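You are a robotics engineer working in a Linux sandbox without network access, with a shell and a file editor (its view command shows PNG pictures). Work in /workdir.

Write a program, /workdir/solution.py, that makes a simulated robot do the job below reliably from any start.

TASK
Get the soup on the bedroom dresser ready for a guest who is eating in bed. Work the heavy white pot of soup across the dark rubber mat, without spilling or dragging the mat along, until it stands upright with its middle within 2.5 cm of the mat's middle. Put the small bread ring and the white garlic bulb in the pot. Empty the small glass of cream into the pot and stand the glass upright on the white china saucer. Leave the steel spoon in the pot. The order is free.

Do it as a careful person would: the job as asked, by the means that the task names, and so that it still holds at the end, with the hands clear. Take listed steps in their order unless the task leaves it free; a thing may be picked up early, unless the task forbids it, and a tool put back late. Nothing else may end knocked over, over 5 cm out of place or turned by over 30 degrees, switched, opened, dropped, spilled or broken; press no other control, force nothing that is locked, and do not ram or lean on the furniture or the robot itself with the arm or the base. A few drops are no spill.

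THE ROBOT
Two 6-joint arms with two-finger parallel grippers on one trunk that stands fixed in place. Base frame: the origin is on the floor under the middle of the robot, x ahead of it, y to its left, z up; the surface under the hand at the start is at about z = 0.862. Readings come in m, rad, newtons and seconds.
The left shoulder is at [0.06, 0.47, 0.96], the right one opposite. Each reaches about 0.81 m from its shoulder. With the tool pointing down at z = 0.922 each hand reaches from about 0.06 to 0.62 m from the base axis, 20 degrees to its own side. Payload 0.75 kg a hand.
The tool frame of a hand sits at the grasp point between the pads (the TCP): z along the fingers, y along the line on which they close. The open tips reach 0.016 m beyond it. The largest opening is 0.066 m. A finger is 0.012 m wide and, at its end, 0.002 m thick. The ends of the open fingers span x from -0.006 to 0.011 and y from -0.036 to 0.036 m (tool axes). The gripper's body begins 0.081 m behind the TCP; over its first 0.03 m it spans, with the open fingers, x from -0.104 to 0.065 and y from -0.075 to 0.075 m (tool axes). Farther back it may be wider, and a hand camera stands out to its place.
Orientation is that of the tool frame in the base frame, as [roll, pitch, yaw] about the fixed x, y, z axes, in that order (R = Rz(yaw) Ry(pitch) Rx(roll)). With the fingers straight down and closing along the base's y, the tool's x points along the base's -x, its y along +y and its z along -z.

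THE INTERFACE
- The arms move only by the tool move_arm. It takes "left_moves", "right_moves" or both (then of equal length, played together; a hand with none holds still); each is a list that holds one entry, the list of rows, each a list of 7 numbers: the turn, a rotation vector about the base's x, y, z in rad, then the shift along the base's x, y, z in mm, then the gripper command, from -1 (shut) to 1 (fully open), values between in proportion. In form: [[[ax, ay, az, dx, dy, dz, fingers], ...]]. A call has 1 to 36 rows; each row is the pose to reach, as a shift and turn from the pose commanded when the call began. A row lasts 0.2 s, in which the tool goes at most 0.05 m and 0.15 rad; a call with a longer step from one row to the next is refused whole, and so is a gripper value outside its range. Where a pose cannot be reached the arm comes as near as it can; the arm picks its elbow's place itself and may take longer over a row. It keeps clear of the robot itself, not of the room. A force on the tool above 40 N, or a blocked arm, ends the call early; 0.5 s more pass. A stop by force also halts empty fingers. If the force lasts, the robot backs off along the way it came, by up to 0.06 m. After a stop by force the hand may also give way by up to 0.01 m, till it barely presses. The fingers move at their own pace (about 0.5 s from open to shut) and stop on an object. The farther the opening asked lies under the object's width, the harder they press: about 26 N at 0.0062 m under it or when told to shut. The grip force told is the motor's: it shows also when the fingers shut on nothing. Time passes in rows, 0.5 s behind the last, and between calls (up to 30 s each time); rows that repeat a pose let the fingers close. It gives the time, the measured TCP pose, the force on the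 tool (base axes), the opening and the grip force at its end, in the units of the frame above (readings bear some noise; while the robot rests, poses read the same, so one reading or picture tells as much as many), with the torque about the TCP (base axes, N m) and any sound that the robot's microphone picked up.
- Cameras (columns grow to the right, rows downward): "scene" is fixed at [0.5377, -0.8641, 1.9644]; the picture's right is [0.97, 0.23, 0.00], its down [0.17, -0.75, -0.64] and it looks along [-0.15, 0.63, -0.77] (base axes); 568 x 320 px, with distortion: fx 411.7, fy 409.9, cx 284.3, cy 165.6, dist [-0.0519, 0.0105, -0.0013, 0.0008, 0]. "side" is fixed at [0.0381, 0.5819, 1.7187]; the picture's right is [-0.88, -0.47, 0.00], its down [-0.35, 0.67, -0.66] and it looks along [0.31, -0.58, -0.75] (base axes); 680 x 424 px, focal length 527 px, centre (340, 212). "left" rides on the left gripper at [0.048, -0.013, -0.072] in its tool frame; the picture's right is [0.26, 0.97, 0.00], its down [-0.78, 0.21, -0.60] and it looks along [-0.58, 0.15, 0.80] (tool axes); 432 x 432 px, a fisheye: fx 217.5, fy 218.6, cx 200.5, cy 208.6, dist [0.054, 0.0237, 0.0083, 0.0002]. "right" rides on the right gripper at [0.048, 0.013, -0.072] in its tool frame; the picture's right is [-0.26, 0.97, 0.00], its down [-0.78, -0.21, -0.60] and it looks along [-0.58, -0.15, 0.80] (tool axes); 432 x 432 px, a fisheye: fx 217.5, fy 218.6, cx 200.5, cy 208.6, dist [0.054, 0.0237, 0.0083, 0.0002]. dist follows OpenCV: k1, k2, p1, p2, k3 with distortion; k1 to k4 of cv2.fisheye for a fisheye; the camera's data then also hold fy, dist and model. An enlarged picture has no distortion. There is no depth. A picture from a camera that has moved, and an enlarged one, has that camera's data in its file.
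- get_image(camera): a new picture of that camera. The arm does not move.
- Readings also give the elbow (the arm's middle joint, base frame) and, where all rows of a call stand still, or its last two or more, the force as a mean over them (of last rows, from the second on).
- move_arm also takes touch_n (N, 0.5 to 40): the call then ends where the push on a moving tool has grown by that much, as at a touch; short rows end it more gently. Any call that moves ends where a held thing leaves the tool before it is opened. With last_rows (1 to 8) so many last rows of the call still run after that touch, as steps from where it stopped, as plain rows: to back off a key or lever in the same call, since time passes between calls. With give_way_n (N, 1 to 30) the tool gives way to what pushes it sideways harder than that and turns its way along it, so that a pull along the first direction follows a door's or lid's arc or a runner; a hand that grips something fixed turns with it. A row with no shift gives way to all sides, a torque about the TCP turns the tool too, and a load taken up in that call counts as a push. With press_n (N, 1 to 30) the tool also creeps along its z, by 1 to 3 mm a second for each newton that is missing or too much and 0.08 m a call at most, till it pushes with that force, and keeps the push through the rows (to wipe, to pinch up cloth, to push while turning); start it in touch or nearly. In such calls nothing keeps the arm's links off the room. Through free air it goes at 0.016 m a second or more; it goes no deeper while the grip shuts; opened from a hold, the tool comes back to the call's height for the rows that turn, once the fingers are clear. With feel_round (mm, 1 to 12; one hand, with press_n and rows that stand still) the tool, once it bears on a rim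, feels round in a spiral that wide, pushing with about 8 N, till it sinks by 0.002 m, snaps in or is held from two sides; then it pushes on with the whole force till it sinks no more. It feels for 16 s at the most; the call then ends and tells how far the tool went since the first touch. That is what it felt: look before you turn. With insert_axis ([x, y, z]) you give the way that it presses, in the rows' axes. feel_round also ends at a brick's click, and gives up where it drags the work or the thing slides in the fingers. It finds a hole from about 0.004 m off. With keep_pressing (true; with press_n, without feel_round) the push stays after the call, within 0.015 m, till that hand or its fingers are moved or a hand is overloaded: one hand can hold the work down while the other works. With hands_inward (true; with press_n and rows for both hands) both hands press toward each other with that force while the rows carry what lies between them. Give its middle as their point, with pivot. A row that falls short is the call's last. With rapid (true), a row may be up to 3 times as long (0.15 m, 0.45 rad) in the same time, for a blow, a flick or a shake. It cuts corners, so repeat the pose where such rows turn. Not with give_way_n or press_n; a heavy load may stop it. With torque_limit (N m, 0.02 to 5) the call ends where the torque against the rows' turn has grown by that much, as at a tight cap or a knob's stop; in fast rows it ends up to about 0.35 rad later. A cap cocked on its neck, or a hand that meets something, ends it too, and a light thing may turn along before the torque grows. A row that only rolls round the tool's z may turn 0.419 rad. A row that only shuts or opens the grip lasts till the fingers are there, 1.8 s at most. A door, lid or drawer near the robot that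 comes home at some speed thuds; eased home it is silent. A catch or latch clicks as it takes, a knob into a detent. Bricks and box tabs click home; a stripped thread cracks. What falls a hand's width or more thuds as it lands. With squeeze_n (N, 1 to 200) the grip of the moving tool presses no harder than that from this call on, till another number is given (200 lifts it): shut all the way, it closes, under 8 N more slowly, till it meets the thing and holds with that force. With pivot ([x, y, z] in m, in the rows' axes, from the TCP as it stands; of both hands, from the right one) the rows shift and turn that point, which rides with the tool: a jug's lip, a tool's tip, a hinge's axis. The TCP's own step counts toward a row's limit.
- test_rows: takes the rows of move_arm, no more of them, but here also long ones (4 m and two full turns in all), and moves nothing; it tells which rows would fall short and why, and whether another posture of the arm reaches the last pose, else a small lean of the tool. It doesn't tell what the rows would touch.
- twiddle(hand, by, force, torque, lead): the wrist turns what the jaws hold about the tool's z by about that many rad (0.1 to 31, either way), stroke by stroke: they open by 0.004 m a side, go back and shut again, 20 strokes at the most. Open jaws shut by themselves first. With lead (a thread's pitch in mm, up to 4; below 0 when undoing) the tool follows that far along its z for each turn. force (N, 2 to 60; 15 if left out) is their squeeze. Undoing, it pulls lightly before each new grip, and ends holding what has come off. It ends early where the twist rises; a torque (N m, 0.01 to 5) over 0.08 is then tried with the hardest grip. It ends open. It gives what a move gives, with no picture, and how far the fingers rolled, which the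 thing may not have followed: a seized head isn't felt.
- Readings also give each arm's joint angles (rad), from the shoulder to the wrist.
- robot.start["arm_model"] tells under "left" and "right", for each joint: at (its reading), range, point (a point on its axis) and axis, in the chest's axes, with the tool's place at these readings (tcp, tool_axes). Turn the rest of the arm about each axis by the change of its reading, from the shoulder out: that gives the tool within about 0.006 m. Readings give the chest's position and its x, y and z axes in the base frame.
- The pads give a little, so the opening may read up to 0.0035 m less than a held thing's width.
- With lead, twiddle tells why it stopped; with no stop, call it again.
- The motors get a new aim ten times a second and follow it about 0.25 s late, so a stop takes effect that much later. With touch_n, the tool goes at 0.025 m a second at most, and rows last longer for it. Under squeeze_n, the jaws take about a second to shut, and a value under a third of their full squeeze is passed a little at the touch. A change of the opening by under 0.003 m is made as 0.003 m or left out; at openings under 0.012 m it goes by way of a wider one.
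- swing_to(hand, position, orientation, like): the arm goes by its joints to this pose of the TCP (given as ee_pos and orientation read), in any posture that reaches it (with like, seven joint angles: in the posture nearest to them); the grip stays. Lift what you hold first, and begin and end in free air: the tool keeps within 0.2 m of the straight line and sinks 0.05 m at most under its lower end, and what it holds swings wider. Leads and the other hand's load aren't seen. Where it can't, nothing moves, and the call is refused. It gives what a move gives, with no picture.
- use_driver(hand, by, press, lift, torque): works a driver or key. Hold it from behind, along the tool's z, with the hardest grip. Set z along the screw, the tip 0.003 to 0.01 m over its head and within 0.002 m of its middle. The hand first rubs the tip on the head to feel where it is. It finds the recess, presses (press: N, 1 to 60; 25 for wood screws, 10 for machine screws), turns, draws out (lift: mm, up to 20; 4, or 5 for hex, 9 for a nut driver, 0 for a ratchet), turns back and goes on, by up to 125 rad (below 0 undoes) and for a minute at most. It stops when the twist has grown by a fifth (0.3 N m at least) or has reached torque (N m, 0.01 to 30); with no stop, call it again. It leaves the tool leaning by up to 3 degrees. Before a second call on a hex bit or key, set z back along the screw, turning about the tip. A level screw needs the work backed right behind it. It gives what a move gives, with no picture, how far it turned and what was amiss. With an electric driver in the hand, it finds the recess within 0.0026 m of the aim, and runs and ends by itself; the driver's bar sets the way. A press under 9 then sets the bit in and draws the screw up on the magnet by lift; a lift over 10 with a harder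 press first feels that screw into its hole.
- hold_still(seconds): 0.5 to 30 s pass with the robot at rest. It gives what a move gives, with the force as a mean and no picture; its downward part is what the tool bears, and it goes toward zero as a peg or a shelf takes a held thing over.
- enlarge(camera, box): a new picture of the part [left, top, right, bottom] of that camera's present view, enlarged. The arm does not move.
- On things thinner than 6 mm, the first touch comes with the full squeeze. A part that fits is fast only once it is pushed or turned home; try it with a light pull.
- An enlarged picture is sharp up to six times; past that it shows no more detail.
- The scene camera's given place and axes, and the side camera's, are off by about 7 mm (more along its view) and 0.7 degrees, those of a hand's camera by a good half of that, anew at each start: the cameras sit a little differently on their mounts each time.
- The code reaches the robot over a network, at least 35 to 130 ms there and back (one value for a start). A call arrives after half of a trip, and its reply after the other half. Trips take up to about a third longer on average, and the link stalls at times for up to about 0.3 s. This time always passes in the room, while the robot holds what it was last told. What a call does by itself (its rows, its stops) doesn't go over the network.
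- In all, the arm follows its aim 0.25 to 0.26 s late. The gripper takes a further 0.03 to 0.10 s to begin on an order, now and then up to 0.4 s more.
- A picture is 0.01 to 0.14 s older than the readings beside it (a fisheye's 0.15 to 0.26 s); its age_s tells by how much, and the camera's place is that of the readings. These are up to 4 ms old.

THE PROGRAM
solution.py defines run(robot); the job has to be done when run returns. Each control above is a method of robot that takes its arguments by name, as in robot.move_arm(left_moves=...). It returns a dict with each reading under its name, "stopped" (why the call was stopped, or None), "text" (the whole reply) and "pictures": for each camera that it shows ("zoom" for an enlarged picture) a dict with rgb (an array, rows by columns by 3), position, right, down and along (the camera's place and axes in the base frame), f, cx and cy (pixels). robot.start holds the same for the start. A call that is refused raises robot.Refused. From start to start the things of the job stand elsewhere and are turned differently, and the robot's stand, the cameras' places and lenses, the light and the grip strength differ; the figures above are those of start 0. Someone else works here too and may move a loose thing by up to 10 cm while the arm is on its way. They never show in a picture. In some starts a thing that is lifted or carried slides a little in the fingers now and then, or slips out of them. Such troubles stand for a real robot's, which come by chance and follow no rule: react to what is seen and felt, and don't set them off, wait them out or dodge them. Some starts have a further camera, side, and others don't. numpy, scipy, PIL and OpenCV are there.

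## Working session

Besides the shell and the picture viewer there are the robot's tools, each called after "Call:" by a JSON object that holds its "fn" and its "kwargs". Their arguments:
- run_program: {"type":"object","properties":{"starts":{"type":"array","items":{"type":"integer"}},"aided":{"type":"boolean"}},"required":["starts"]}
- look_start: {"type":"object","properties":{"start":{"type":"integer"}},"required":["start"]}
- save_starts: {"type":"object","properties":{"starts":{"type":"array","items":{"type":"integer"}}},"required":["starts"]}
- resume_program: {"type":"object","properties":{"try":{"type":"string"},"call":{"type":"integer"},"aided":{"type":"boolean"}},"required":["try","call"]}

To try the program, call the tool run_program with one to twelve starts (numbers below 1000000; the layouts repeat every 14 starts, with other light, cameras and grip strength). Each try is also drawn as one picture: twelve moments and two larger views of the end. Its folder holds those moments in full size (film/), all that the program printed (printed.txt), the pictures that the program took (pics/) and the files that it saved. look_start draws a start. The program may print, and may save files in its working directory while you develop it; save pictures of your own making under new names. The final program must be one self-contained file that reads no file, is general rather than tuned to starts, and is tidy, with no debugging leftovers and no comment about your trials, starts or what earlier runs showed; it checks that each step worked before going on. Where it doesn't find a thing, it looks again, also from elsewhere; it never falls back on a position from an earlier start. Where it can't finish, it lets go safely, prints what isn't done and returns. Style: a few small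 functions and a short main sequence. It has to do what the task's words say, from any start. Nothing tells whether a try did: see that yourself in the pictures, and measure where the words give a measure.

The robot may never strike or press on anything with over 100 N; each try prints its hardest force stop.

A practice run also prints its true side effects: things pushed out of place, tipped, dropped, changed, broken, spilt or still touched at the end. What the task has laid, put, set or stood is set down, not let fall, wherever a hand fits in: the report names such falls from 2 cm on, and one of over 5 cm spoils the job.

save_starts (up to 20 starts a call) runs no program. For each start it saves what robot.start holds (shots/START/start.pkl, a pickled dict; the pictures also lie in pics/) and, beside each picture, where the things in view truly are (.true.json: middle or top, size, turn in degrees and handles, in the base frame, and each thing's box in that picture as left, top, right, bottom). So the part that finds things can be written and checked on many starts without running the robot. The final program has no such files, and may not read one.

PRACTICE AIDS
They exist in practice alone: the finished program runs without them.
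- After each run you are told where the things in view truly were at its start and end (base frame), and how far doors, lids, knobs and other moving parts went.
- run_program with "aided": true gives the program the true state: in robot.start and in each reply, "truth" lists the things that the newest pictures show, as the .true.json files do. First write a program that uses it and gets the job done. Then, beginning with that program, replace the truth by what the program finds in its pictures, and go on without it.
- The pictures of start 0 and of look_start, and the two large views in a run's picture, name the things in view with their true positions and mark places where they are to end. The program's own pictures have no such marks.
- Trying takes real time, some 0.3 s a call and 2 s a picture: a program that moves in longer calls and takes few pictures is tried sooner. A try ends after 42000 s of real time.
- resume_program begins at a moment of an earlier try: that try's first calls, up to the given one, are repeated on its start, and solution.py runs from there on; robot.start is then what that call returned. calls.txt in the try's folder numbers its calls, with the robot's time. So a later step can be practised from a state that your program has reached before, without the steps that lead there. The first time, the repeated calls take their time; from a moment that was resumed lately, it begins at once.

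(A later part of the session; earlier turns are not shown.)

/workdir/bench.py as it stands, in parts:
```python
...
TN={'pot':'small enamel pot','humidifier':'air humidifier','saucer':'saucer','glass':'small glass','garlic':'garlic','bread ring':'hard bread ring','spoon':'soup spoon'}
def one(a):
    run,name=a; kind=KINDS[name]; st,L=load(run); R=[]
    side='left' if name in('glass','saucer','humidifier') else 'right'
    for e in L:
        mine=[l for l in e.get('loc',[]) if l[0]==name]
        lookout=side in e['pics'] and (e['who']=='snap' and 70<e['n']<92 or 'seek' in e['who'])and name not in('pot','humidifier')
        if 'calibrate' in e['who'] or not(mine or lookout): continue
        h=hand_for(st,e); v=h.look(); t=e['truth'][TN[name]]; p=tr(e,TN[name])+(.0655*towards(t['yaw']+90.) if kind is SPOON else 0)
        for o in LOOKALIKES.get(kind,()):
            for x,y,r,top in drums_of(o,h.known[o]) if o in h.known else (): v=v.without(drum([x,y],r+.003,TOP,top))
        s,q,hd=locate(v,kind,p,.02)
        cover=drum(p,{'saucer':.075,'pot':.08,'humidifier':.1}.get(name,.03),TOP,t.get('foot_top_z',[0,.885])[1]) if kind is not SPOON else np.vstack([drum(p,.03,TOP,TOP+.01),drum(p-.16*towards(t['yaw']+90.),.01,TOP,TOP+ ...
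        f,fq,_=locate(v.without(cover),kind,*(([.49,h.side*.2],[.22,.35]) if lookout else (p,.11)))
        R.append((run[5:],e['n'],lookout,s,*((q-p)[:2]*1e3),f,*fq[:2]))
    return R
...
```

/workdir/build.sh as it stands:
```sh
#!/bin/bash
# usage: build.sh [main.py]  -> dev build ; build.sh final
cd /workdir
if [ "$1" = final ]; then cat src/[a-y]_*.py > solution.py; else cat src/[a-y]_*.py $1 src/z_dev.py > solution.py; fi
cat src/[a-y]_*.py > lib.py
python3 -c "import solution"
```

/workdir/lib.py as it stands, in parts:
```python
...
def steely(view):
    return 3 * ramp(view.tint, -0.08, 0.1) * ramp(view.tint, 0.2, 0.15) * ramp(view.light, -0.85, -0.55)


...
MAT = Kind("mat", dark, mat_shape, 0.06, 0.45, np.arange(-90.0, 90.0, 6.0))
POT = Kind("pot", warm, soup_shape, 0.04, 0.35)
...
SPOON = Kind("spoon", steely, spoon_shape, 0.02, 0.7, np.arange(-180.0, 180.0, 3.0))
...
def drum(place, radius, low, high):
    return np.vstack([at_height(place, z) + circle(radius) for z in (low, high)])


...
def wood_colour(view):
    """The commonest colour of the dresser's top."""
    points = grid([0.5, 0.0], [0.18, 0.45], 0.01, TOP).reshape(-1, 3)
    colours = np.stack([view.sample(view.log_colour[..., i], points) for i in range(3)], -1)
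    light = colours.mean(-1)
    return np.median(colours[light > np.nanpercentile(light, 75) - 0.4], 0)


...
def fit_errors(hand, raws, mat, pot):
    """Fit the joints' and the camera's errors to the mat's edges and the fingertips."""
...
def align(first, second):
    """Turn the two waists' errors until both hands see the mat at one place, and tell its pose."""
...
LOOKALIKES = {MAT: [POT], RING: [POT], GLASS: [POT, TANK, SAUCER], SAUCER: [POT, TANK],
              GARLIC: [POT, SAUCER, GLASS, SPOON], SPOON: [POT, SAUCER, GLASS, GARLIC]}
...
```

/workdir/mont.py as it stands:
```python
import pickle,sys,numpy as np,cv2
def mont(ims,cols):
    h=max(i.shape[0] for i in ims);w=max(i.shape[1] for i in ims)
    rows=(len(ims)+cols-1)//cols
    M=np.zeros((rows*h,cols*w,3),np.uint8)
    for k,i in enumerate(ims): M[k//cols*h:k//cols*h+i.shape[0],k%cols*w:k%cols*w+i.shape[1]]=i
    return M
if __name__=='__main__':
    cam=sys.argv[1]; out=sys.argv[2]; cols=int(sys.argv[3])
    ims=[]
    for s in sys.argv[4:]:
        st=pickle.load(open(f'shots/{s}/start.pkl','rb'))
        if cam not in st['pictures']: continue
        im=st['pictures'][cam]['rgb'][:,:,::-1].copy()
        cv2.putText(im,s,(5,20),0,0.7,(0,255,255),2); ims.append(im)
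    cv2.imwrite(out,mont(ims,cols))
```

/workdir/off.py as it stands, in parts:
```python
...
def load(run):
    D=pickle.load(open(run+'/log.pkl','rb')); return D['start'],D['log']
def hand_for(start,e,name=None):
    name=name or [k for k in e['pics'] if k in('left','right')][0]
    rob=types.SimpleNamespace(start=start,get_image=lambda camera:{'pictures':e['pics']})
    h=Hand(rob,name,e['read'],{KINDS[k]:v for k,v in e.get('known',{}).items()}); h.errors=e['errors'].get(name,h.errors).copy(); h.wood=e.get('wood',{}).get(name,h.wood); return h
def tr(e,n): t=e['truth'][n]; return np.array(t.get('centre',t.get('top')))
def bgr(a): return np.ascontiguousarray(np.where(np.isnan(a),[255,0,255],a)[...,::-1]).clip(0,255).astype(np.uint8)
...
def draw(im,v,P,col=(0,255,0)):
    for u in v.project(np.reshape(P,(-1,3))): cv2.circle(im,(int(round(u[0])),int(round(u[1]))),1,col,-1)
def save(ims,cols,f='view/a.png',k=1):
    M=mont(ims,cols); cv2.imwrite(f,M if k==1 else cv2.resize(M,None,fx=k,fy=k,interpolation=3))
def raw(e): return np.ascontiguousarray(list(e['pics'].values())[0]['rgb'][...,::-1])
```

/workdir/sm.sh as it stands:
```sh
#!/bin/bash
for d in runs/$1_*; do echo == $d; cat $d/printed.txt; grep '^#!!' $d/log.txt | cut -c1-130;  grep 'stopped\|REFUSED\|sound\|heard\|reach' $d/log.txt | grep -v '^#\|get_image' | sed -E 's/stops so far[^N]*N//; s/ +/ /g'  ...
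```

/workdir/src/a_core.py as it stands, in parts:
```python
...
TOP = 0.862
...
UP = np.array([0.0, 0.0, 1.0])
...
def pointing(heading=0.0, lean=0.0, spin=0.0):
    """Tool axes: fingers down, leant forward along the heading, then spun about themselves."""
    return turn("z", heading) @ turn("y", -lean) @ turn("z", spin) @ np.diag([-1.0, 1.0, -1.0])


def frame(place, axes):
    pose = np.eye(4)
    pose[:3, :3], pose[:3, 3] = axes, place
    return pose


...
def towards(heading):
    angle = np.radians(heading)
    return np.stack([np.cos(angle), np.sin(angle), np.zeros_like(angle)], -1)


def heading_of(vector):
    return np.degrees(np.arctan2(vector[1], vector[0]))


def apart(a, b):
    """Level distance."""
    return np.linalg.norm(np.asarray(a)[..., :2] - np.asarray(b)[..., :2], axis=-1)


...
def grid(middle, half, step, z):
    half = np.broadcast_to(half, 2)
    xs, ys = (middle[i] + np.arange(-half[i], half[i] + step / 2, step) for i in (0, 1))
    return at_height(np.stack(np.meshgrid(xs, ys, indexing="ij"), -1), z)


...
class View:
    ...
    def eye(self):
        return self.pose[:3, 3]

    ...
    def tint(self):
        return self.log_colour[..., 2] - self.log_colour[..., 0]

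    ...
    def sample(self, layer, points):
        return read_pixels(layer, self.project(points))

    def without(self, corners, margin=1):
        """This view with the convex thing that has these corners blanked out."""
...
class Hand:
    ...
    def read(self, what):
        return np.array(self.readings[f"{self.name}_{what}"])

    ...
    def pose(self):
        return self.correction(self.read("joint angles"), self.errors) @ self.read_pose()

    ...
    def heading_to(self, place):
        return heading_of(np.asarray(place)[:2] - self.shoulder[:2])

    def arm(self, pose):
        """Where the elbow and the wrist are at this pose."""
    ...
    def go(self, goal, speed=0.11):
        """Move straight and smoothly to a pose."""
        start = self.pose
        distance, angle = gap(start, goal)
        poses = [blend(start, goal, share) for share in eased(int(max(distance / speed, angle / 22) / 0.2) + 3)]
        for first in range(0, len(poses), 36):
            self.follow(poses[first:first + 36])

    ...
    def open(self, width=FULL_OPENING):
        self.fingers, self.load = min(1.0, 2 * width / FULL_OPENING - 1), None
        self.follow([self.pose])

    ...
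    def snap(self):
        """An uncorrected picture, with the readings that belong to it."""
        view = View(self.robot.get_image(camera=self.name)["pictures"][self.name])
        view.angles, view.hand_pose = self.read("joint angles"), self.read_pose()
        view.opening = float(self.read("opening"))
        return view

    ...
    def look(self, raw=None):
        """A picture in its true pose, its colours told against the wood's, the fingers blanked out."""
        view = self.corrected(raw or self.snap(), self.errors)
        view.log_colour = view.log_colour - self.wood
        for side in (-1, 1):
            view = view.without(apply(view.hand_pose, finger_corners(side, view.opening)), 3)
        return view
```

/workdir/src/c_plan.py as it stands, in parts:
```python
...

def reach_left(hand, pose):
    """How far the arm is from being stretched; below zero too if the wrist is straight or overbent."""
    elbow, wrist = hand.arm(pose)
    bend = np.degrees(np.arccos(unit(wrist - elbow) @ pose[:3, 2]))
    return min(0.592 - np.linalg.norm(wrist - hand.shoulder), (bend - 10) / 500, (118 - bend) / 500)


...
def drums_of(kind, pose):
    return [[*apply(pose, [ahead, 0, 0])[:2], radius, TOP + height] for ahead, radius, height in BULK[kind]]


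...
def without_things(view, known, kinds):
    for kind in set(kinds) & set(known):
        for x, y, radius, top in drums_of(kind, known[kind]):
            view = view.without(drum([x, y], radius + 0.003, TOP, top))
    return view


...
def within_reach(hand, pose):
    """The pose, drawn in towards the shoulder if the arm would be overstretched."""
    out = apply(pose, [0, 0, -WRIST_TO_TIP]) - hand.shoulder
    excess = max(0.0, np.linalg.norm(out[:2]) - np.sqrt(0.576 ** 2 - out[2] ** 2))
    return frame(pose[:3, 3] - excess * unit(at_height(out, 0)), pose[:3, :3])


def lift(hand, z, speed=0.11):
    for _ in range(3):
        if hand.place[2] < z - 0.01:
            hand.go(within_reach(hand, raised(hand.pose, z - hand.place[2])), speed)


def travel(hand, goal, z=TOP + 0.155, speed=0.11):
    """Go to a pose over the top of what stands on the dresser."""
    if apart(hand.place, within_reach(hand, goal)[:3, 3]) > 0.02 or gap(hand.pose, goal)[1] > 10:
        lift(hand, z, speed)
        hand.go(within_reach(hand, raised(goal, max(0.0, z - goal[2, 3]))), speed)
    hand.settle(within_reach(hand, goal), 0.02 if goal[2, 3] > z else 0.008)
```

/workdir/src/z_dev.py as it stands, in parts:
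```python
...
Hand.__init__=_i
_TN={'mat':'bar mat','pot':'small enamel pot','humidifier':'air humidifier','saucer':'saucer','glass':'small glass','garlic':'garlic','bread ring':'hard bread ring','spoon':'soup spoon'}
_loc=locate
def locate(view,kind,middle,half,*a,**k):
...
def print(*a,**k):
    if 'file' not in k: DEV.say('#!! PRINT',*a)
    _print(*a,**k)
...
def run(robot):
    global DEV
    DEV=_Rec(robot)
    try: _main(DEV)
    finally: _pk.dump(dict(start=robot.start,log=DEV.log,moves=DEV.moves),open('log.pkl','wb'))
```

View /workdir/view/a.png

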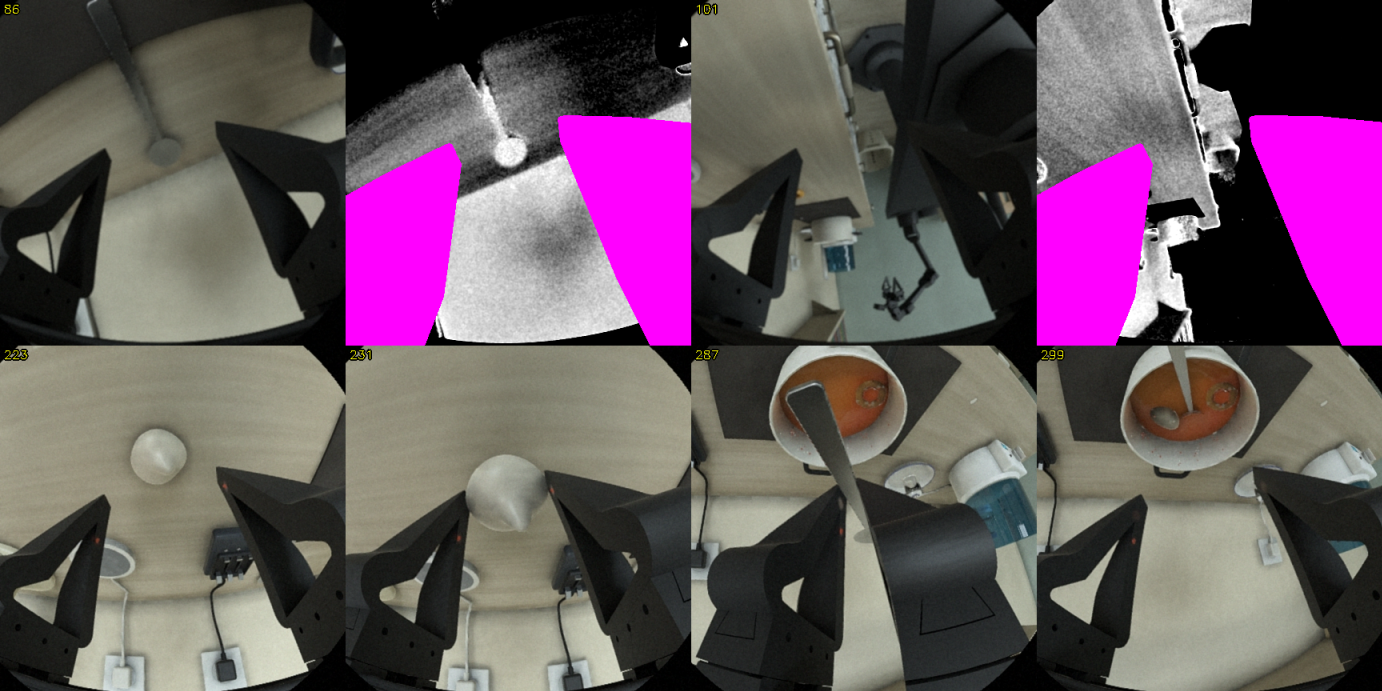

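```bash
cd /workdir && awk '{ if ($1 ~ /^[0-9]+$/) n=$1; if (n>=103 && n<=117) print }' runs/010_start25/log.txt | grep -v get_image | sed -E 's/stops so far[^N]*N//; s/lay_spoon_aside>take_spoon>//; s/ o 0.0[0-9]* [0-9.]*//; s/ +/ /g' | cut -c1-330; grep ' park' runs/010_start25/log.txt | tail -5 | sed -E 's/ +/ /g' | cut -c1-330; for s in 21 27 16 26 24; do echo == $s; grep '# locate' runs/010_start$s/log.txt | awk '{k=$3; v=($3=="bread"?$5:$4); a[k]=a[k]" "v} END{for(k in a) printf "%s%s; ",k,a[k]}' | sed 's/ 0\./ /g'; echo; done
```

```text
103 187.9 look_closely>travel r 36 d [6.8, 248.3, -5.5] tip [ 0.2714 -0.3613 1.0133] e [-10, -80, -4] F [-11.6, -6.4, -4.5] q [0.48, -0.07, 1.84, -0.02, 1.91, -3.05] right hand out of reach, approached as far as the arm can: row 25 (row 25: joint 6 at its end (1 is at the shoulder); short by 0.006 m and 0.105 rad)
104 look_closely>travel REFUSED row 1 steps farther than a row can; nothing moved
#!! PRINT lay_spoon_aside: row 1 steps farther than a row can; nothing moved
105 188.8 let_go>open r 1 d [0.0, 0.0, 0.0] tip [ 0.2717 -0.361 1.0136] e [0, 0, 0] F [-11.0, -6.8, -5.9] q [0.48, -0.07, 1.84, -0.02, 1.91, -3.05]
106 189.5 open r 1 d [0.0, 0.0, 0.0] tip [ 0.2717 -0.361 1.0136] e [0, 0, 0] F [-11.0, -6.4, -5.9] q [0.48, -0.07, 1.84, -0.02, 1.91, -3.05]
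107 190.7 look_closely>travel r 18 d [10.3, 92.5, 3.7] tip [ 0.2704 -0.3559 1.0135] e [-11, -87, -3] F [-11.7, -7.3, -6.1] q [0.51, -0.07, 1.83, -0.02, 1.91, -3.06] right hand out of reach, approached as far as the arm can: row 3 (row 3: joint 6 at its end (1 is at the shoulder); short by 0.002 m and 0.052 rad)
108 191.8 look_closely>travel>settle r 15 d [6.1, 68.9, -75.6] tip [ 0.2689 -0.3515 1.0112] e [-11, -68, 70] F [-8.2, -5.7, -1.4] q [0.53, -0.06, 1.83, -0.03, 1.91, -3.06] right hand out of reach, approached as far as the arm can: row 3 (row 3: joint 6 at its end (1 is at the shoulder); short by 0.006 m and 0.07 rad)
109 193.0 look_closely>travel>settle r 14 d [10.6, 68.7, -70.0] tip [ 0.2682 -0.3477 1.0097] e [-11, -65, 69] F [-7.2, -5.8, -0.7] q [0.55, -0.06, 1.83, -0.03, 1.91, -3.06] right hand out of reach, approached as far as the arm can: row 3 (row 3: joint 6 at its end (1 is at the shoulder); short by 0.006 m and 0.07 rad)
110 194.1 look_closely>travel>settle r 14 d [11.1, 65.1, -68.3] tip [ 0.268 -0.3438 1.0073] e [-11, -61, 66] F [-4.1, -4.1, 0.9] q [0.57, -0.05, 1.83, -0.04, 1.9, -3.06] right hand out of reach, approached as far as the arm can: row 3 (row 3: joint 6 at its end (1 is at the shoulder); short by 0.006 m and 0.07 rad)
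111 195.3 look_closely>travel>settle r 14 d [11.3, 61.4, -65.8] tip [ 0.2667 -0.3396 1.0057] e [-13, -57, 64] F [-3.7, -4.1, 1.7] q [0.59, -0.04, 1.83, -0.04, 1.89, -3.06] right hand out of reach, approached as far as the arm can: row 3 (row 3: joint 6 at its end (1 is at the shoulder); short by 0.006 m and 0.07 rad)
112 196.2 look_closely>travel>settle r 13 d [12.2, 57.5, -64.0] tip [ 0.2669 -0.3386 1.0037] e [-12, -56, 62] F [-5.1, -4.4, -0.6] q [0.6, -0.04, 1.83, -0.05, 1.89, -3.06] right hand out of reach, approached as far as the arm can: row 2 (row 2: joint 6 at its end (1 is at the shoulder); short by 0.003 m and 0.035 rad)
# locate spoon 0.50 [ 0.2806 -0.31 ] -94.3 err [-376. -243.] z 0.866 yaw -90.0 tilt 0
114 198.3 look_closely>sightings>travel>lift r 3 d [2.2, 1.5, 22.3] tip [ 0.2699 -0.3351 1.0169] e [3, 3, 0] F [3.1, 1.7, -6.0] q [0.6, -0.04, 1.79, -0.05, 1.93, -3.06]
115 199.6 look_closely>sightings>travel r 36 d [0.4, 161.9, 143.9] tip [ 0.2706 -0.3307 1.0216] e [1, -157, -135] F [-4.3, -3.8, -7.7] q [0.62, -0.04, 1.77, -0.05, 1.93, -3.06] right hand out of reach, approached as far as the arm can: row 4 (row 4: joint 6 at its end (1 is at the shoulder); short by 0.002 m and 0.052 rad)
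116 look_closely>sightings>travel REFUSED row 1 steps farther than a row can; nothing moved
#!! PRINT lay_spoon_aside: row 1 steps farther than a row can; nothing moved
117 200.4 let_go>open r 1 d [0.0, 0.0, 0.0] tip [ 0.2706 -0.3305 1.0218] e [0, 0, 0] F [-4.0, -4.2, -8.3] q [0.62, -0.04, 1.77, -0.05, 1.93, -3.06]
#!! PRINT park: row 1 steps farther than a row can; nothing moved
366 451.6 park>travel r 36 d [6.0, -62.3, 102.9] tip [ 0.2463 -0.2827 1.0491] e [-4, 66, -108] F [-0.6, -2.2, -4.6] o 0.066 0.0 q [0.89, -0.01, 1.65, -0.14, 2.04, -3.06] right hand out of reach, approached as far as the arm can: row 4 (row 4: joint 6 at its end (1 is at the shoulder); short by 0.005 m and 0.07 rad)
367 park>travel REFUSED row 1 steps farther than a row can; nothing moved
#!! PRINT park: row 1 steps farther than a row can; nothing moved
#!! PRINT Not done: park
== 21
saucer 70 72 78; humidifier 64; mat 75 86 97 95 98; pot 88 87 95 84 78 94 89 92 82 88 89 78 33 86 49 72 75; garlic 99 1.00; glass 96 81; spoon 90 90 89 94 92; bread 91 97; 
== 27
saucer 75 67 85; humidifier 47; mat 77 81 99 96 1.00; pot 86 70 98 97 92 96 97 92 83 90 87 78 47 78 84; garlic 99 99; glass 96 83; spoon 97 85 89 91 94; bread 90 99; 
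== 16
saucer 74 56 81; humidifier 51; mat 71 88 96 97 98; pot 81 80 92 87 78 95 86 91 83 84 85 75 45 75 78; garlic 1.00 98; glass 92 70; spoon 95 91 93; bread -0.45 01 91 99; 
== 26
saucer 72 64 84; humidifier 53; mat 80 85 96 97 1.00; pot 99 86 97 68 54 92 96 95 85 86 87 85 49 71 71; garlic 98 86; glass 91 86; spoon 95 79 87; bread 92 97; 
== 24
saucer 74 72 85; humidifier 52; mat 87 64 99 99 97; pot 95 1.00 97 97 85 95 97 95 94 91 42 80 81; garlic 92 97 44 42 46 61 50 59 42 57 -0.26 57 42 58; glass 97 89; spoon 93 86 84; bread 92 98 96; 
```

```bash
cd /workdir && cat > td.py <<'E'
import re,glob,sys
for d in sorted(glob.glob('runs/%s_*'%sys.argv[1])):
    cur=None;out=[]
    for l in open(d+'/log.txt'):
        m=re.match(r'(\d+) [\d.]+ (\S+) ([lr]) (\d+) d (\[.*?\]) tip \[(.*?)\] e (\[.*?\]) F (\[.*?\]) o (\S+)',l)
        if not m: continue
        if re.search('touch_down|ease_off|shut',m[2]) and 'settle' not in m[2] and re.search(sys.argv[2],m[2]):
            k=re.split('>touch_down|>ease_off|>grasp|>shut',m[2])[0]
            if k!=cur: out.append('\n  '+k.split('>')[-1][:14]+' @'+m[1]+':'); cur=k
            z=float(m[6].split()[2]); F=eval(m[8]); e=eval(m[7])
            out.append(('^' if 'ease' in m[2] else 'o%s@'%m[9] if 'shut' in m[2] else '')+'%.1f/%.0f'%((z-.862)*1e3,F[2]))
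        else: cur=None
    print(d,' '.join(out))
E
python3 td.py 010 'ring|glass|spoon'
```

```text
runs/010_start16 
  take_glass @46: o0.0382@19.3/-2 
  stand_glass @69: 33.8/5 31.2/6 27.1/3 23.2/6 22.0/3 21.9/9 21.2/11 20.7/13 
  take_spoon @101: 14.0/2 10.9/4 9.2/1 6.3/4 6.2/1 4.9/8 4.9/12 5.0/11 5.1/13 o0.0086@4.4/8 
  lay_spoon_asid @116: 24.0/6 21.2/6 16.2/1 14.2/5 10.4/6 6.0/5 3.4/4 3.2/12 3.1/14 
  add_ring @158: 12.5/8 8.8/8 5.8/8 2.1/7 0.9/24 ^0.9/16 ^1.0/11 ^1.1/1 ^1.1/-3 ^1.0/-5 ^0.9/-7 ^1.0/-10 ^1.0/-11 ^2.2/-11 o0.0386@3.6/-2 
  take_spoon @229: 14.8/6 11.9/6 8.6/7 5.6/4 3.2/6 2.9/13 o0.0086@3.0/8
runs/010_start21 
  take_glass @48: o0.0384@19.8/1 
  stand_glass @70: 31.7/6 26.3/6 23.8/9 23.9/7 23.6/10 23.5/12 
  take_spoon @95: 17.3/3 15.6/0 11.6/3 10.5/4 5.3/4 5.2/9 5.2/6 5.2/11 o0.0085@4.9/4 
  lay_spoon_asid @108: 25.3/7 21.8/7 18.6/7 16.0/5 12.7/7 9.7/6 6.2/4 3.8/13 
  add_ring @150: 12.6/8 10.2/8 7.1/8 4.3/8 1.5/9 1.3/23 ^1.3/15 ^1.4/12 ^1.4/6 ^1.7/-1 ^1.7/-3 ^1.7/-5 ^1.8/-5 ^1.8/-8 ^2.2/-8 o0.0386@2.3/0 
  take_spoon @222: 12.7/6 10.9/8 10.4/14 o0.0@11.2/10 
  take_spoon @239: 14.7/8 10.8/6 7.9/7 6.1/4 4.3/9 4.0/15 o0.0081@3.9/8
runs/010_start24 
  take_glass @45: o0.0391@18.6/2 
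  stand_glass @67: 29.9/5 26.3/6 23.5/3 23.2/10 22.9/10 23.0/14 
  take_spoon @94: 16.5/4 16.0/0 16.0/5 12.2/4 9.9/-1 9.4/6 6.6/11 6.7/10 6.6/13 o0.0076@5.0/6 
  lay_spoon_asid @110: 18.0/6 15.1/7 10.1/2 6.6/6 5.9/7 5.9/9 5.7/13 
  add_ring @154: 13.4/4 11.3/8 7.4/7 4.0/6 1.5/12 1.4/16 ^1.5/13 ^1.5/10 ^1.4/5 ^1.4/2 ^1.6/1 ^1.6/-2 ^1.7/-3 ^1.9/-4 ^1.9/-6 ^1.8/-8 ^1.9/-8 ^2.1/-10 o0.0007@3.7/-7 
  add_ring @183: 12.8/7 9.8/7 5.6/5 1.7/9 1.6/14 ^1.6/12 ^1.6/7 ^1.6/2 ^1.7/-0 ^1.8/-2 ^1.7/-2 ^1.7/-3 ^1.7/-6 ^1.6/-6 ^1.5/-8 ^1.6/-9 ^1.7/-10 o0.0354@3.0/-3 
  take_spoon @275: 12.1/6 7.8/6 5.3/6 3.7/12 3.7/12 3.7/16 o0.0083@3.9/9
runs/010_start25 
  take_glass @45: o0.0384@19.1/5 
  stand_glass @66: 28.6/6 25.2/6 24.2/9 24.2/11 24.3/15
runs/010_start26 
  take_glass @47: o0.0393@24.0/-3 
  stand_glass @69: 32.9/5 30.1/6 28.2/8 28.1/7 28.1/12 27.9/17 
  take_spoon @94: 12.3/4 9.4/5 5.4/10 5.3/13 5.2/15 o0.0079@4.2/8 
  lay_spoon_asid @104: 23.9/5 20.2/5 17.2/5 12.3/5 8.1/2 5.7/5 3.9/9 3.9/10 3.7/15 
  add_ring @149: 13.0/7 10.4/7 7.6/7 4.1/6 1.3/8 1.1/15 ^1.1/13 ^1.2/4 ^1.2/4 ^1.3/1 ^1.5/-1 ^1.5/-2 ^1.5/-3 ^1.7/-4 o0.0389@1.7/-0 
  take_spoon @222: 8.3/6 5.9/4 3.2/4 3.0/8 2.9/15 o0.0083@2.9/9
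runs/010_start27 
  take_glass @46: o0.037@18.6/-0 
  stand_glass @70: 32.9/6 30.9/6 28.1/7 25.1/6 22.4/6 22.1/7 22.1/11 21.7/14 
  take_spoon @99: 25.1/4 19.9/3 19.7/4 17.3/4 14.8/4 11.7/5 9.3/5 8.7/6 8.5/13 8.5/12 o0.008@6.5/8 
  lay_spoon_asid @117: 15.3/6 12.6/6 9.7/6 7.0/5 6.2/7 6.2/8 6.4/10 
  add_ring @158: 11.0/8 6.2/7 2.8/8 2.9/12 2.8/23 ^2.7/18 ^2.7/17 ^2.7/12 ^2.7/9 ^2.7/5 ^2.6/2 ^2.6/0 ^2.4/-0 ^2.4/-3 ^2.3/-4 ^2.4/-5 ^2.4/-6 o0.039@2.6/-0 
  take_spoon @228: 13.9/6 9.6/2 6.5/5 4.0/6 4.0/10 4.0/14 o0.0@4.2/12 
  take_spoon @251: 13.5/5 10.2/6 7.7/6 5.4/7 5.4/6 5.3/12 5.3/14 o0.008@5.4/13
```

```bash
cd /workdir && cat > ed.py <<'E'
def sub(f,*pairs):
    s=open(f).read()
    for a,b in pairs:
        assert s.count(a)==1,(f,a,s.count(a))
        s=s.replace(a,b)
    open(f,'w').write(s)
E
python3 - <<'E'
from ed import sub
sub('src/a_core.py',('''view.opening)), 3)
        return view
''','''view.opening)), 3)
        near = grid([0.5, view.eye[1]], [0.21, 0.25], 0.01, TOP)
        light = view.sample(view.light, near)[np.abs(view.sample(view.tint, near) + 0.04) < 0.06]
        view.log_colour -= np.median(light) if len(light) > 30 else 0.0
        return view
'''),('its colours told against the wood\'s, the','its colours told against the wood nearby, the'))
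sub('src/c_plan.py',('''    return min(0.592 - np.linalg.norm(wrist - hand.shoulder), (bend - 10) / 500, (118 - bend) / 500)
''','''    spare_angle = min(bend - 10, 118 - bend, 150 - abs(twist(hand, pose)))
    return min(0.592 - np.linalg.norm(wrist - hand.shoulder), spare_angle / 500)
'''),('''def reach_left(hand, pose):
    """How far the arm is from being stretched; below zero too if the wrist is straight or overbent."""''','''def twist(hand, pose):
    """About how far the wrist is rolled at this pose."""
    return (heading_of(pose[:3, 1]) - hand.heading_to(hand.arm(pose)[1]) + 90) % 360 - 180


def reach_left(hand, pose):
    """How far the arm is from being stretched; below zero too if the wrist is straight or near its stops."""'''),
('''        lift(hand, z, speed)
        hand.go(within''','''        lift(hand, z, speed)
        if abs(twist(hand, goal) - twist(hand, hand.pose)) > 120:
            hand.go(within_reach(hand, frame(hand.place, pointing(hand.heading_to(hand.place), 15))), speed)
        hand.go(within'''))
sub('bench.py',("        for o in LOOKALIKES.get(kind,()):\n            for x,y,r,top in drums_of(o,h.known[o]) if o in h.known else (): v=v.without(drum([x,y],r+.003,TOP,top))\n","        v=without_things(v,h.known,LOOKALIKES.get(kind,[]))\n        if name!='pot' and apart(p,tr(e,TN['pot']))<.07 or '010_start25' in run and e['n']>97: continue\n"))
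E
./build.sh p0.py; time python3 bench.py 008,009,010 garlic spoon 'bread ring' glass saucer pot humidifier 2>&1 | cut -c1-200
```

```text
garlic lookout 91 unseen 6 true [0.85 0.92 0.95 0.99 1.  ] false [0.52 0.74 0.86] err mean [ 2.2 -1.4] sd [4.7 3.7]
   low [('008_start8', 77, 0.85), ('008_start4', 83, 0.86), ('009_start6', 79, 0.91), ('008_start8', 132, 0.91), ('008_start8', 131, 0.91)]
   false [('009_start5', 83, 0.86, 0.66, -0.13), ('008_start8', 81, 0.84, 0.65, -0.11), ('010_start16', 149, 0.83, 0.37, -0.1), ('010_start21', 140, 0.83, 0.36, -0.1)]
garlic close 20 unseen 0 true [0.94 0.95 0.96 0.99 1.  ] false [0.44 0.58 0.62] err mean [ 3.8 -1.6] sd [6.3 3.5]
   low [('010_start25', 79, 0.94), ('009_start9', 239, 0.95), ('009_start5', 177, 0.95), ('008_start4', 196, 0.95), ('010_start24', 223, 0.96)]
   false [('010_start26', 188, 0.62, 0.36, -0.25), ('009_start12', 246, 0.58, 0.36, -0.25), ('009_start3', 216, 0.58, 0.47, -0.26), ('010_start26', 83, 0.57, 0.37, -0.24)]
spoon lookout 94 unseen 4 true [0.66 0.87 0.91 0.93 1.  ] false [0.58 0.7  0.78] err mean [ 6.6 -1.8] sd [6.5 5.3]
   low [('009_start3', 81, 0.66), ('009_start6', 81, 0.76), ('008_start4', 132, 0.84), ('009_start2', 80, 0.84), ('008_start4', 131, 0.85)]
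   false [('009_start6', 87, 0.78, 0.63, -0.35), ('009_start12', 136, 0.74, 0.44, -0.26), ('009_start3', 178, 0.74, 0.27, 0.09), ('009_start2', 82, 0.72, 0.43, -0.31)]
spoon close 48 unseen 0 true [0.62 0.82 0.87 0.91 0.99] false [0.42 0.47 0.59] err mean [ 9.1 -2.2] sd [6.  4.9]
   low [('010_start25', 86, 0.62), ('010_start25', 94, 0.66), ('010_start25', 97, 0.7), ('010_start26', 90, 0.79), ('010_start24', 271, 0.82)]
   false [('008_start1', 105, 0.59, 0.73, -0.04), ('010_start26', 86, 0.56, 0.54, -0.04), ('010_start27', 248, 0.51, 0.75, -0.33), ('010_start24', 84, 0.5, 0.55, -0.1)]
bread ring lookout 93 unseen 16 true [0.83 0.89 0.9  0.91 0.96] false [-0.5   0.    0.42] err mean [ 5.3 -1. ] sd [4.5 3.5]
   low [('009_start5', 79, 0.83), ('009_start5', 137, 0.84), ('009_start5', 138, 0.85), ('009_start5', 81, 0.85), ('009_start5', 85, 0.86)]
   false [('010_start27', 149, 0.42, 0.44, -0.05), ('010_start26', 139, 0.39, 0.43, -0.05), ('010_start21', 140, 0.39, 0.41, -0.1), ('010_start27', 150, 0.02, 0.39, -0.28)]
bread ring close 36 unseen 2 true [0.88 0.91 0.96 0.98 1.  ] false [-0.5  -0.45  0.02] err mean [ 4.3 -1.1] sd [5.7 4.5]
   low [('010_start25', 80, 0.88), ('010_start27', 87, 0.9), ('010_start21', 85, 0.91), ('010_start16', 90, 0.91), ('010_start24', 82, 0.91)]
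   false [('008_start4', 150, 0.02, 0.4, -0.32), ('010_start24', 179, 0.01, 0.36, -0.26), ('009_start2', 174, 0.0, 0.27, -0.49), ('009_start12', 142, -0.45, 0.33, -0.29)]
glass lookout 30 unseen 0 true [0.82 0.85 0.9  0.91 0.97] false [0.42 0.44 0.52] err mean [ 4.8 -1.9] sd [3. 4.]
   low [('009_start5', 35, 0.82), ('009_start5', 36, 0.84), ('009_start5', 34, 0.85), ('009_start6', 35, 0.85), ('009_start6', 34, 0.86)]
   false [('009_start2', 34, 0.52, 0.37, 0.01), ('009_start5', 34, 0.49, 0.38, 0.0), ('008_start8', 33, 0.45, 0.39, 0.03), ('009_start12', 34, 0.44, 0.36, 0.0)]
glass close 21 unseen 0 true [0.72 0.77 0.81 0.89 0.96] false [0.17 0.32 0.37] err mean [ 4.6 -1. ] sd [4.9 3.3]
   low [('009_start2', 40, 0.72), ('010_start16', 41, 0.73), ('009_start6', 41, 0.77), ('010_start21', 41, 0.77), ('009_start5', 41, 0.79)]
   false [('010_start16', 36, 0.37, 0.24, 0.18), ('009_start2', 40, 0.35, 0.25, 0.13), ('009_start5', 41, 0.32, 0.25, 0.14), ('008_start8', 39, 0.3, 0.37, 0.21)]
saucer lookout 30 unseen 0 true [0.66 0.66 0.69 0.73 0.82] false [0.19 0.38 0.39] err mean [ 1.2 -2. ] sd [3.1 6.6]
   low [('008_start8', 34, 0.66), ('008_start8', 32, 0.66), ('008_start8', 33, 0.66), ('008_start8', 35, 0.66), ('008_start4', 32, 0.67)]
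   false [('009_start9', 34, 0.39, 0.41, 0.03), ('009_start3', 34, 0.39, 0.42, 0.03), ('009_start6', 34, 0.38, 0.42, 0.03), ('008_start1', 32, 0.38, 0.41, 0.03)]
saucer close 27 unseen 0 true [0.48 0.61 0.65 0.71 0.84] false [-0.39  0.2   0.33] err mean [7.9 1. ] sd [6.1 5.7]
   low [('008_start8', 65, 0.48), ('010_start25', 63, 0.58), ('010_start16', 65, 0.61), ('009_start3', 63, 0.61), ('009_start12', 63, 0.63)]
   false [('008_start8', 65, 0.33, 0.76, 0.23), ('009_start12', 63, 0.26, 0.67, 0.26), ('010_start27', 66, 0.21, 0.6, 0.22), ('009_start6', 63, 0.2, 0.68, 0.18)]
pot close 158 unseen 0 true [0.39 0.68 0.81 0.87 0.99] false [0.   0.   0.43] err mean [8.3 2.1] sd [5.  4.2]
   low [('010_start21', 250, 0.39), ('010_start24', 287, 0.4), ('010_start16', 241, 0.45), ('010_start21', 254, 0.47), ('008_start8', 240, 0.48)]
   false [('008_start1', 159, 0.43, 0.54, 0.02), ('008_start4', 175, 0.37, 0.53, 0.03), ('009_start5', 158, 0.33, 0.53, -0.06), ('009_start5', 34, 0.01, 0.31, 0.09)]
humidifier close 15 unseen 3 true [0.48 0.49 0.49 0.52 0.63] false [-1.  -0.4  0. ] err mean [ 1.6 -0.9] sd [5.2 3.5]
   low [('010_start27', 32, 0.48), ('009_start9', 32, 0.49), ('009_start6', 32, 0.49), ('009_start5', 32, 0.5), ('010_start25', 32, 0.5)]
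   false [('008_start1', 32, 0.0, 0.55, 0.27), ('008_start8', 32, 0.0, 0.37, 0.22), ('008_start4', 32, -1.0, 0.37, 0.27), ('009_start12', 32, -1.0, 0.37, 0.27)]
real	2m19.190s
user	4m25.518s
sys	0m6.399s
```

```bash
cd /workdir && cat > s1.py <<'E'
from off import *
ims=[]
for run,n in(('010_start25',86),('010_start26',90),('010_start24',271),('009_start6',91)):
    st,L=load('runs/'+run); e=[e for e in L if e['n']==n][0]; v=hand_for(st,e).look(); t=e['truth']['soup spoon']; p=tr(e,'soup spoon')+.0655*towards(t['yaw']+90.)
    s,q,a=locate(v,SPOON,p,.06); print(run,round(s,2),((q-p)[:2]*1e3).round(),'wood',np.exp(hand_for(st,e).wood).round())
    H=q+.005*UP-np.linspace(-.01,.15,9)[:,None]*towards(a)
    for nm,X in(('in ',H),('out',H+[0,.022,0])): print('  ',nm,'t',v.sample(cv2.blur(v.tint,(3,3)),X).round(2),'l',v.sample(v.light,X).round(1))
    im=raw(e).copy(); draw(im,v,SPOON.shape(q[None],a,v.eye,0))
    ims+=[im[:250,60:310],bgr(np.repeat(steely(v)[...,None]*85,3,-1))[:250,60:310],bgr(np.repeat((v.tint[...,None]+.15)*600,3,-1))[:250,60:310]]
save(ims,6,k=.9)
E
python3 s1.py
```

```text
010_start25 0.62 [22. -0.] wood [133. 131. 113.]
   in  t [0.09 0.09 0.08 0.08 0.08 0.1  0.11 0.12 0.17] l [-0.1 -0.  -0.1 -0.2 -0.1 -0.2 -0.6 -0.9 -0.8]
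   out t [-0.01  0.03  0.01  0.    0.02  0.   -0.03 -0.04  0.08] l [-0.  -0.1  0.   0.1  0.1  0.1  0.  -0.5 -0.7]
010_start26 0.79 [ 4. -2.] wood [203. 192. 164.]
   in  t [0.05 0.05 0.05 0.04 0.05 0.09 0.08 0.07  nan] l [-0.1 -0.  -0.1 -0.1 -0.   0.1 -0.  -0.3  nan]
   out t [-0.03  0.01  0.01 -0.    0.01 -0.01 -0.05 -0.06   nan] l [-0.2 -0.3 -0.  -0.   0.1 -0.  -0.  -0.7  nan]
010_start24 0.82 [16.  2.] wood [155. 152. 133.]
   in  t [0.01 0.03 0.03 0.02 0.03 0.06 0.06 0.04 0.03] l [-0.1 -0.1 -0.1 -0.1 -0.   0.   0.  -0.1 -0.4]
   out t [-0.05 -0.02 -0.01 -0.01  0.   -0.03 -0.05  0.04  0.06] l [-0.1 -0.3 -0.   0.   0.   0.  -0.1 -1.  -1. ]
009_start6 0.83 [12. -5.] wood [161. 156. 133.]
   in  t [0.05 0.05 0.05 0.04 0.05 0.07 0.07 0.06 0.08] l [-0.   0.   0.  -0.   0.1  0.1  0.1 -0.1 -0.4]
   out t [-0.04  0.01  0.   -0.03 -0.01 -0.02 -0.05 -0.07   nan] l [-0.1 -0.3 -0.1  0.   0.1  0.   0.  -0.2  nan]
```

View /workdir/view/a.png

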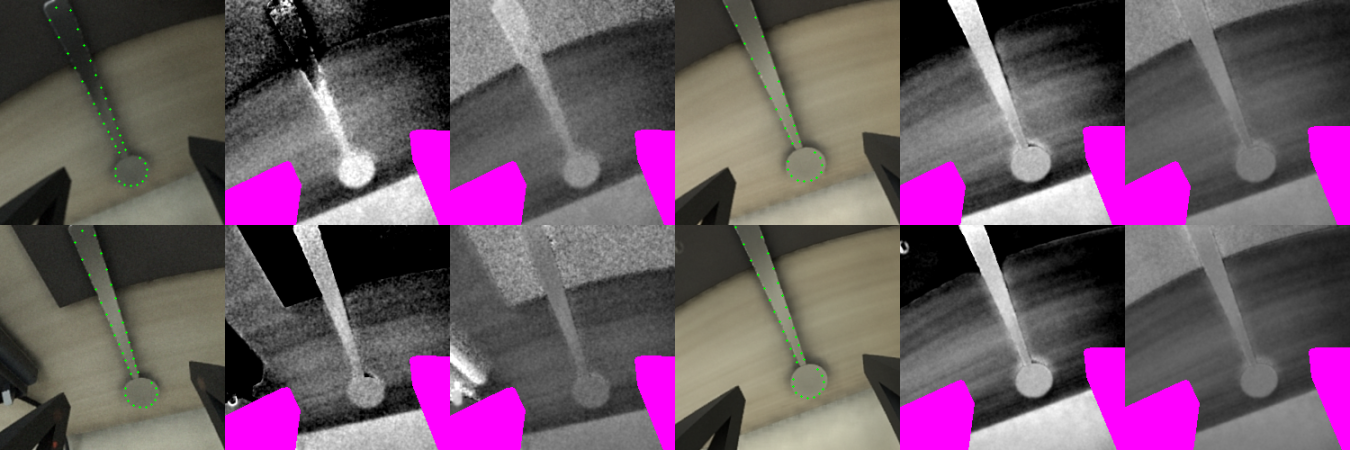

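```bash
cd /workdir && cat > cal3.py <<'E'
from off import *
import multiprocessing as mp
def one(run):
    st,L=load(run); out=run[5:]; H=[]
    for side in('right','left'):
        es=[e for e in L if 'calibrate' in e['who'] and side in e['pics']][-6:]
        h=hand_for(st,es[0]); h.errors=np.zeros(12); raws=[hand_for(st,e).snap() for e in es]; h.wood=wood_colour(raws[0]); v=h.look(raws[0])
        s,mat,hd=locate(v,MAT,[.48,0],[.15,.35]); pot=locate(v,POT,mat,.17)[1]
        h.mat,q=fit_errors(h,raws,np.r_[mat[:2],hd],pot); H.append(h)
        ts=[]
        for e in L:
            if side in e['pics'] and 'calibrate' not in e['who']:
                v=hand_for(st,e).look(); t=v.sample(v.tint,grid([.5,v.eye[1]],[.21,.25],.01,TOP)); ts.append(np.median(t[np.abs(t+.02)<.08]))
        out+=' | q %.2f wood %d dErr %.2f tint %.2f..%.2f'%(q,np.exp(h.wood.mean()),np.degrees(np.abs(h.errors-L[-1]['errors'][side])[1:6]).max(),np.nanmin(ts),np.nanmax(ts))
    m=align(*H); t=tr(L[0],'bar mat')
    return out+' mat err %s was %s'%(((m[:3,3]-t)[:2]*1e3).round(),(([e for e in L if 'mat' in e['known']][0]['known']['mat'][:3,3]-t)[:2]*1e3).round())
if __name__=='__main__':
    with mp.Pool(2) as P: print('\n'.join(P.map(one,sorted(sum((glob.glob('runs/'+g+'_*') for g in sys.argv[1].split(',')),[])))))
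E
python3 cal3.py 009,010 2>&1 | grep -v Warn
```

```text
009_start12 | q 0.56 wood 152 dErr 0.01 tint -0.08..-0.01 | q 0.52 wood 149 dErr 0.03 tint -0.07..-0.02 mat err [ 5. -1.] was [ 5. -1.]
009_start2 | q 0.51 wood 150 dErr 0.02 tint -0.06..-0.00 | q 0.46 wood 155 dErr 0.02 tint -0.05..-0.00 mat err [ 3. -2.] was [ 3. -2.]
009_start3 | q 0.57 wood 161 dErr 0.01 tint -0.05..0.01 | q 0.54 wood 159 dErr 0.03 tint -0.06..-0.01 mat err [ 6. -6.] was [ 6. -6.]
009_start5 | q 0.51 wood 185 dErr 0.01 tint -0.04..0.01 | q 0.56 wood 153 dErr 0.29 tint -0.05..-0.01 mat err [10. -7.] was [ 9. -6.]
009_start6 | q 0.57 wood 149 dErr 0.01 tint -0.09..0.01 | q 0.55 wood 162 dErr 0.01 tint -0.05..0.01 mat err [ 6. -1.] was [ 6. -1.]
009_start9 | q 0.55 wood 168 dErr 0.00 tint -0.06..0.00 | q 0.53 wood 145 dErr 0.03 tint -0.06..-0.01 mat err [ 3. -3.] was [ 3. -3.]
010_start16 | q 0.48 wood 137 dErr 0.01 tint -0.06..0.01 | q 0.43 wood 175 dErr 0.04 tint -0.06..-0.00 mat err [ 4. -3.] was [ 4. -3.]
010_start21 | q 0.51 wood 155 dErr 0.01 tint -0.05..0.01 | q 0.45 wood 154 dErr 0.19 tint -0.06..-0.01 mat err [-1. -3.] was [-1. -3.]
010_start24 | q 0.58 wood 146 dErr 0.00 tint -0.07..0.01 | q 0.66 wood 191 dErr 0.05 tint -0.06..0.01 mat err [12.  3.] was [12.  3.]
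010_start25 | q 0.58 wood 125 dErr 0.00 tint -0.04..0.01 | q 0.60 wood 168 dErr 0.03 tint -0.05..0.00 mat err [18.  1.] was [18.  1.]
010_start26 | q 0.53 wood 185 dErr 0.01 tint -0.05..0.01 | q 0.50 wood 187 dErr 0.04 tint -0.07..-0.01 mat err [ 1. -1.] was [ 1. -1.]
010_start27 | q 0.57 wood 152 dErr 0.00 tint -0.06..0.01 | q 0.52 wood 162 dErr 0.02 tint -0.05..-0.00 mat err [12.  2.] was [12.  2.]
```

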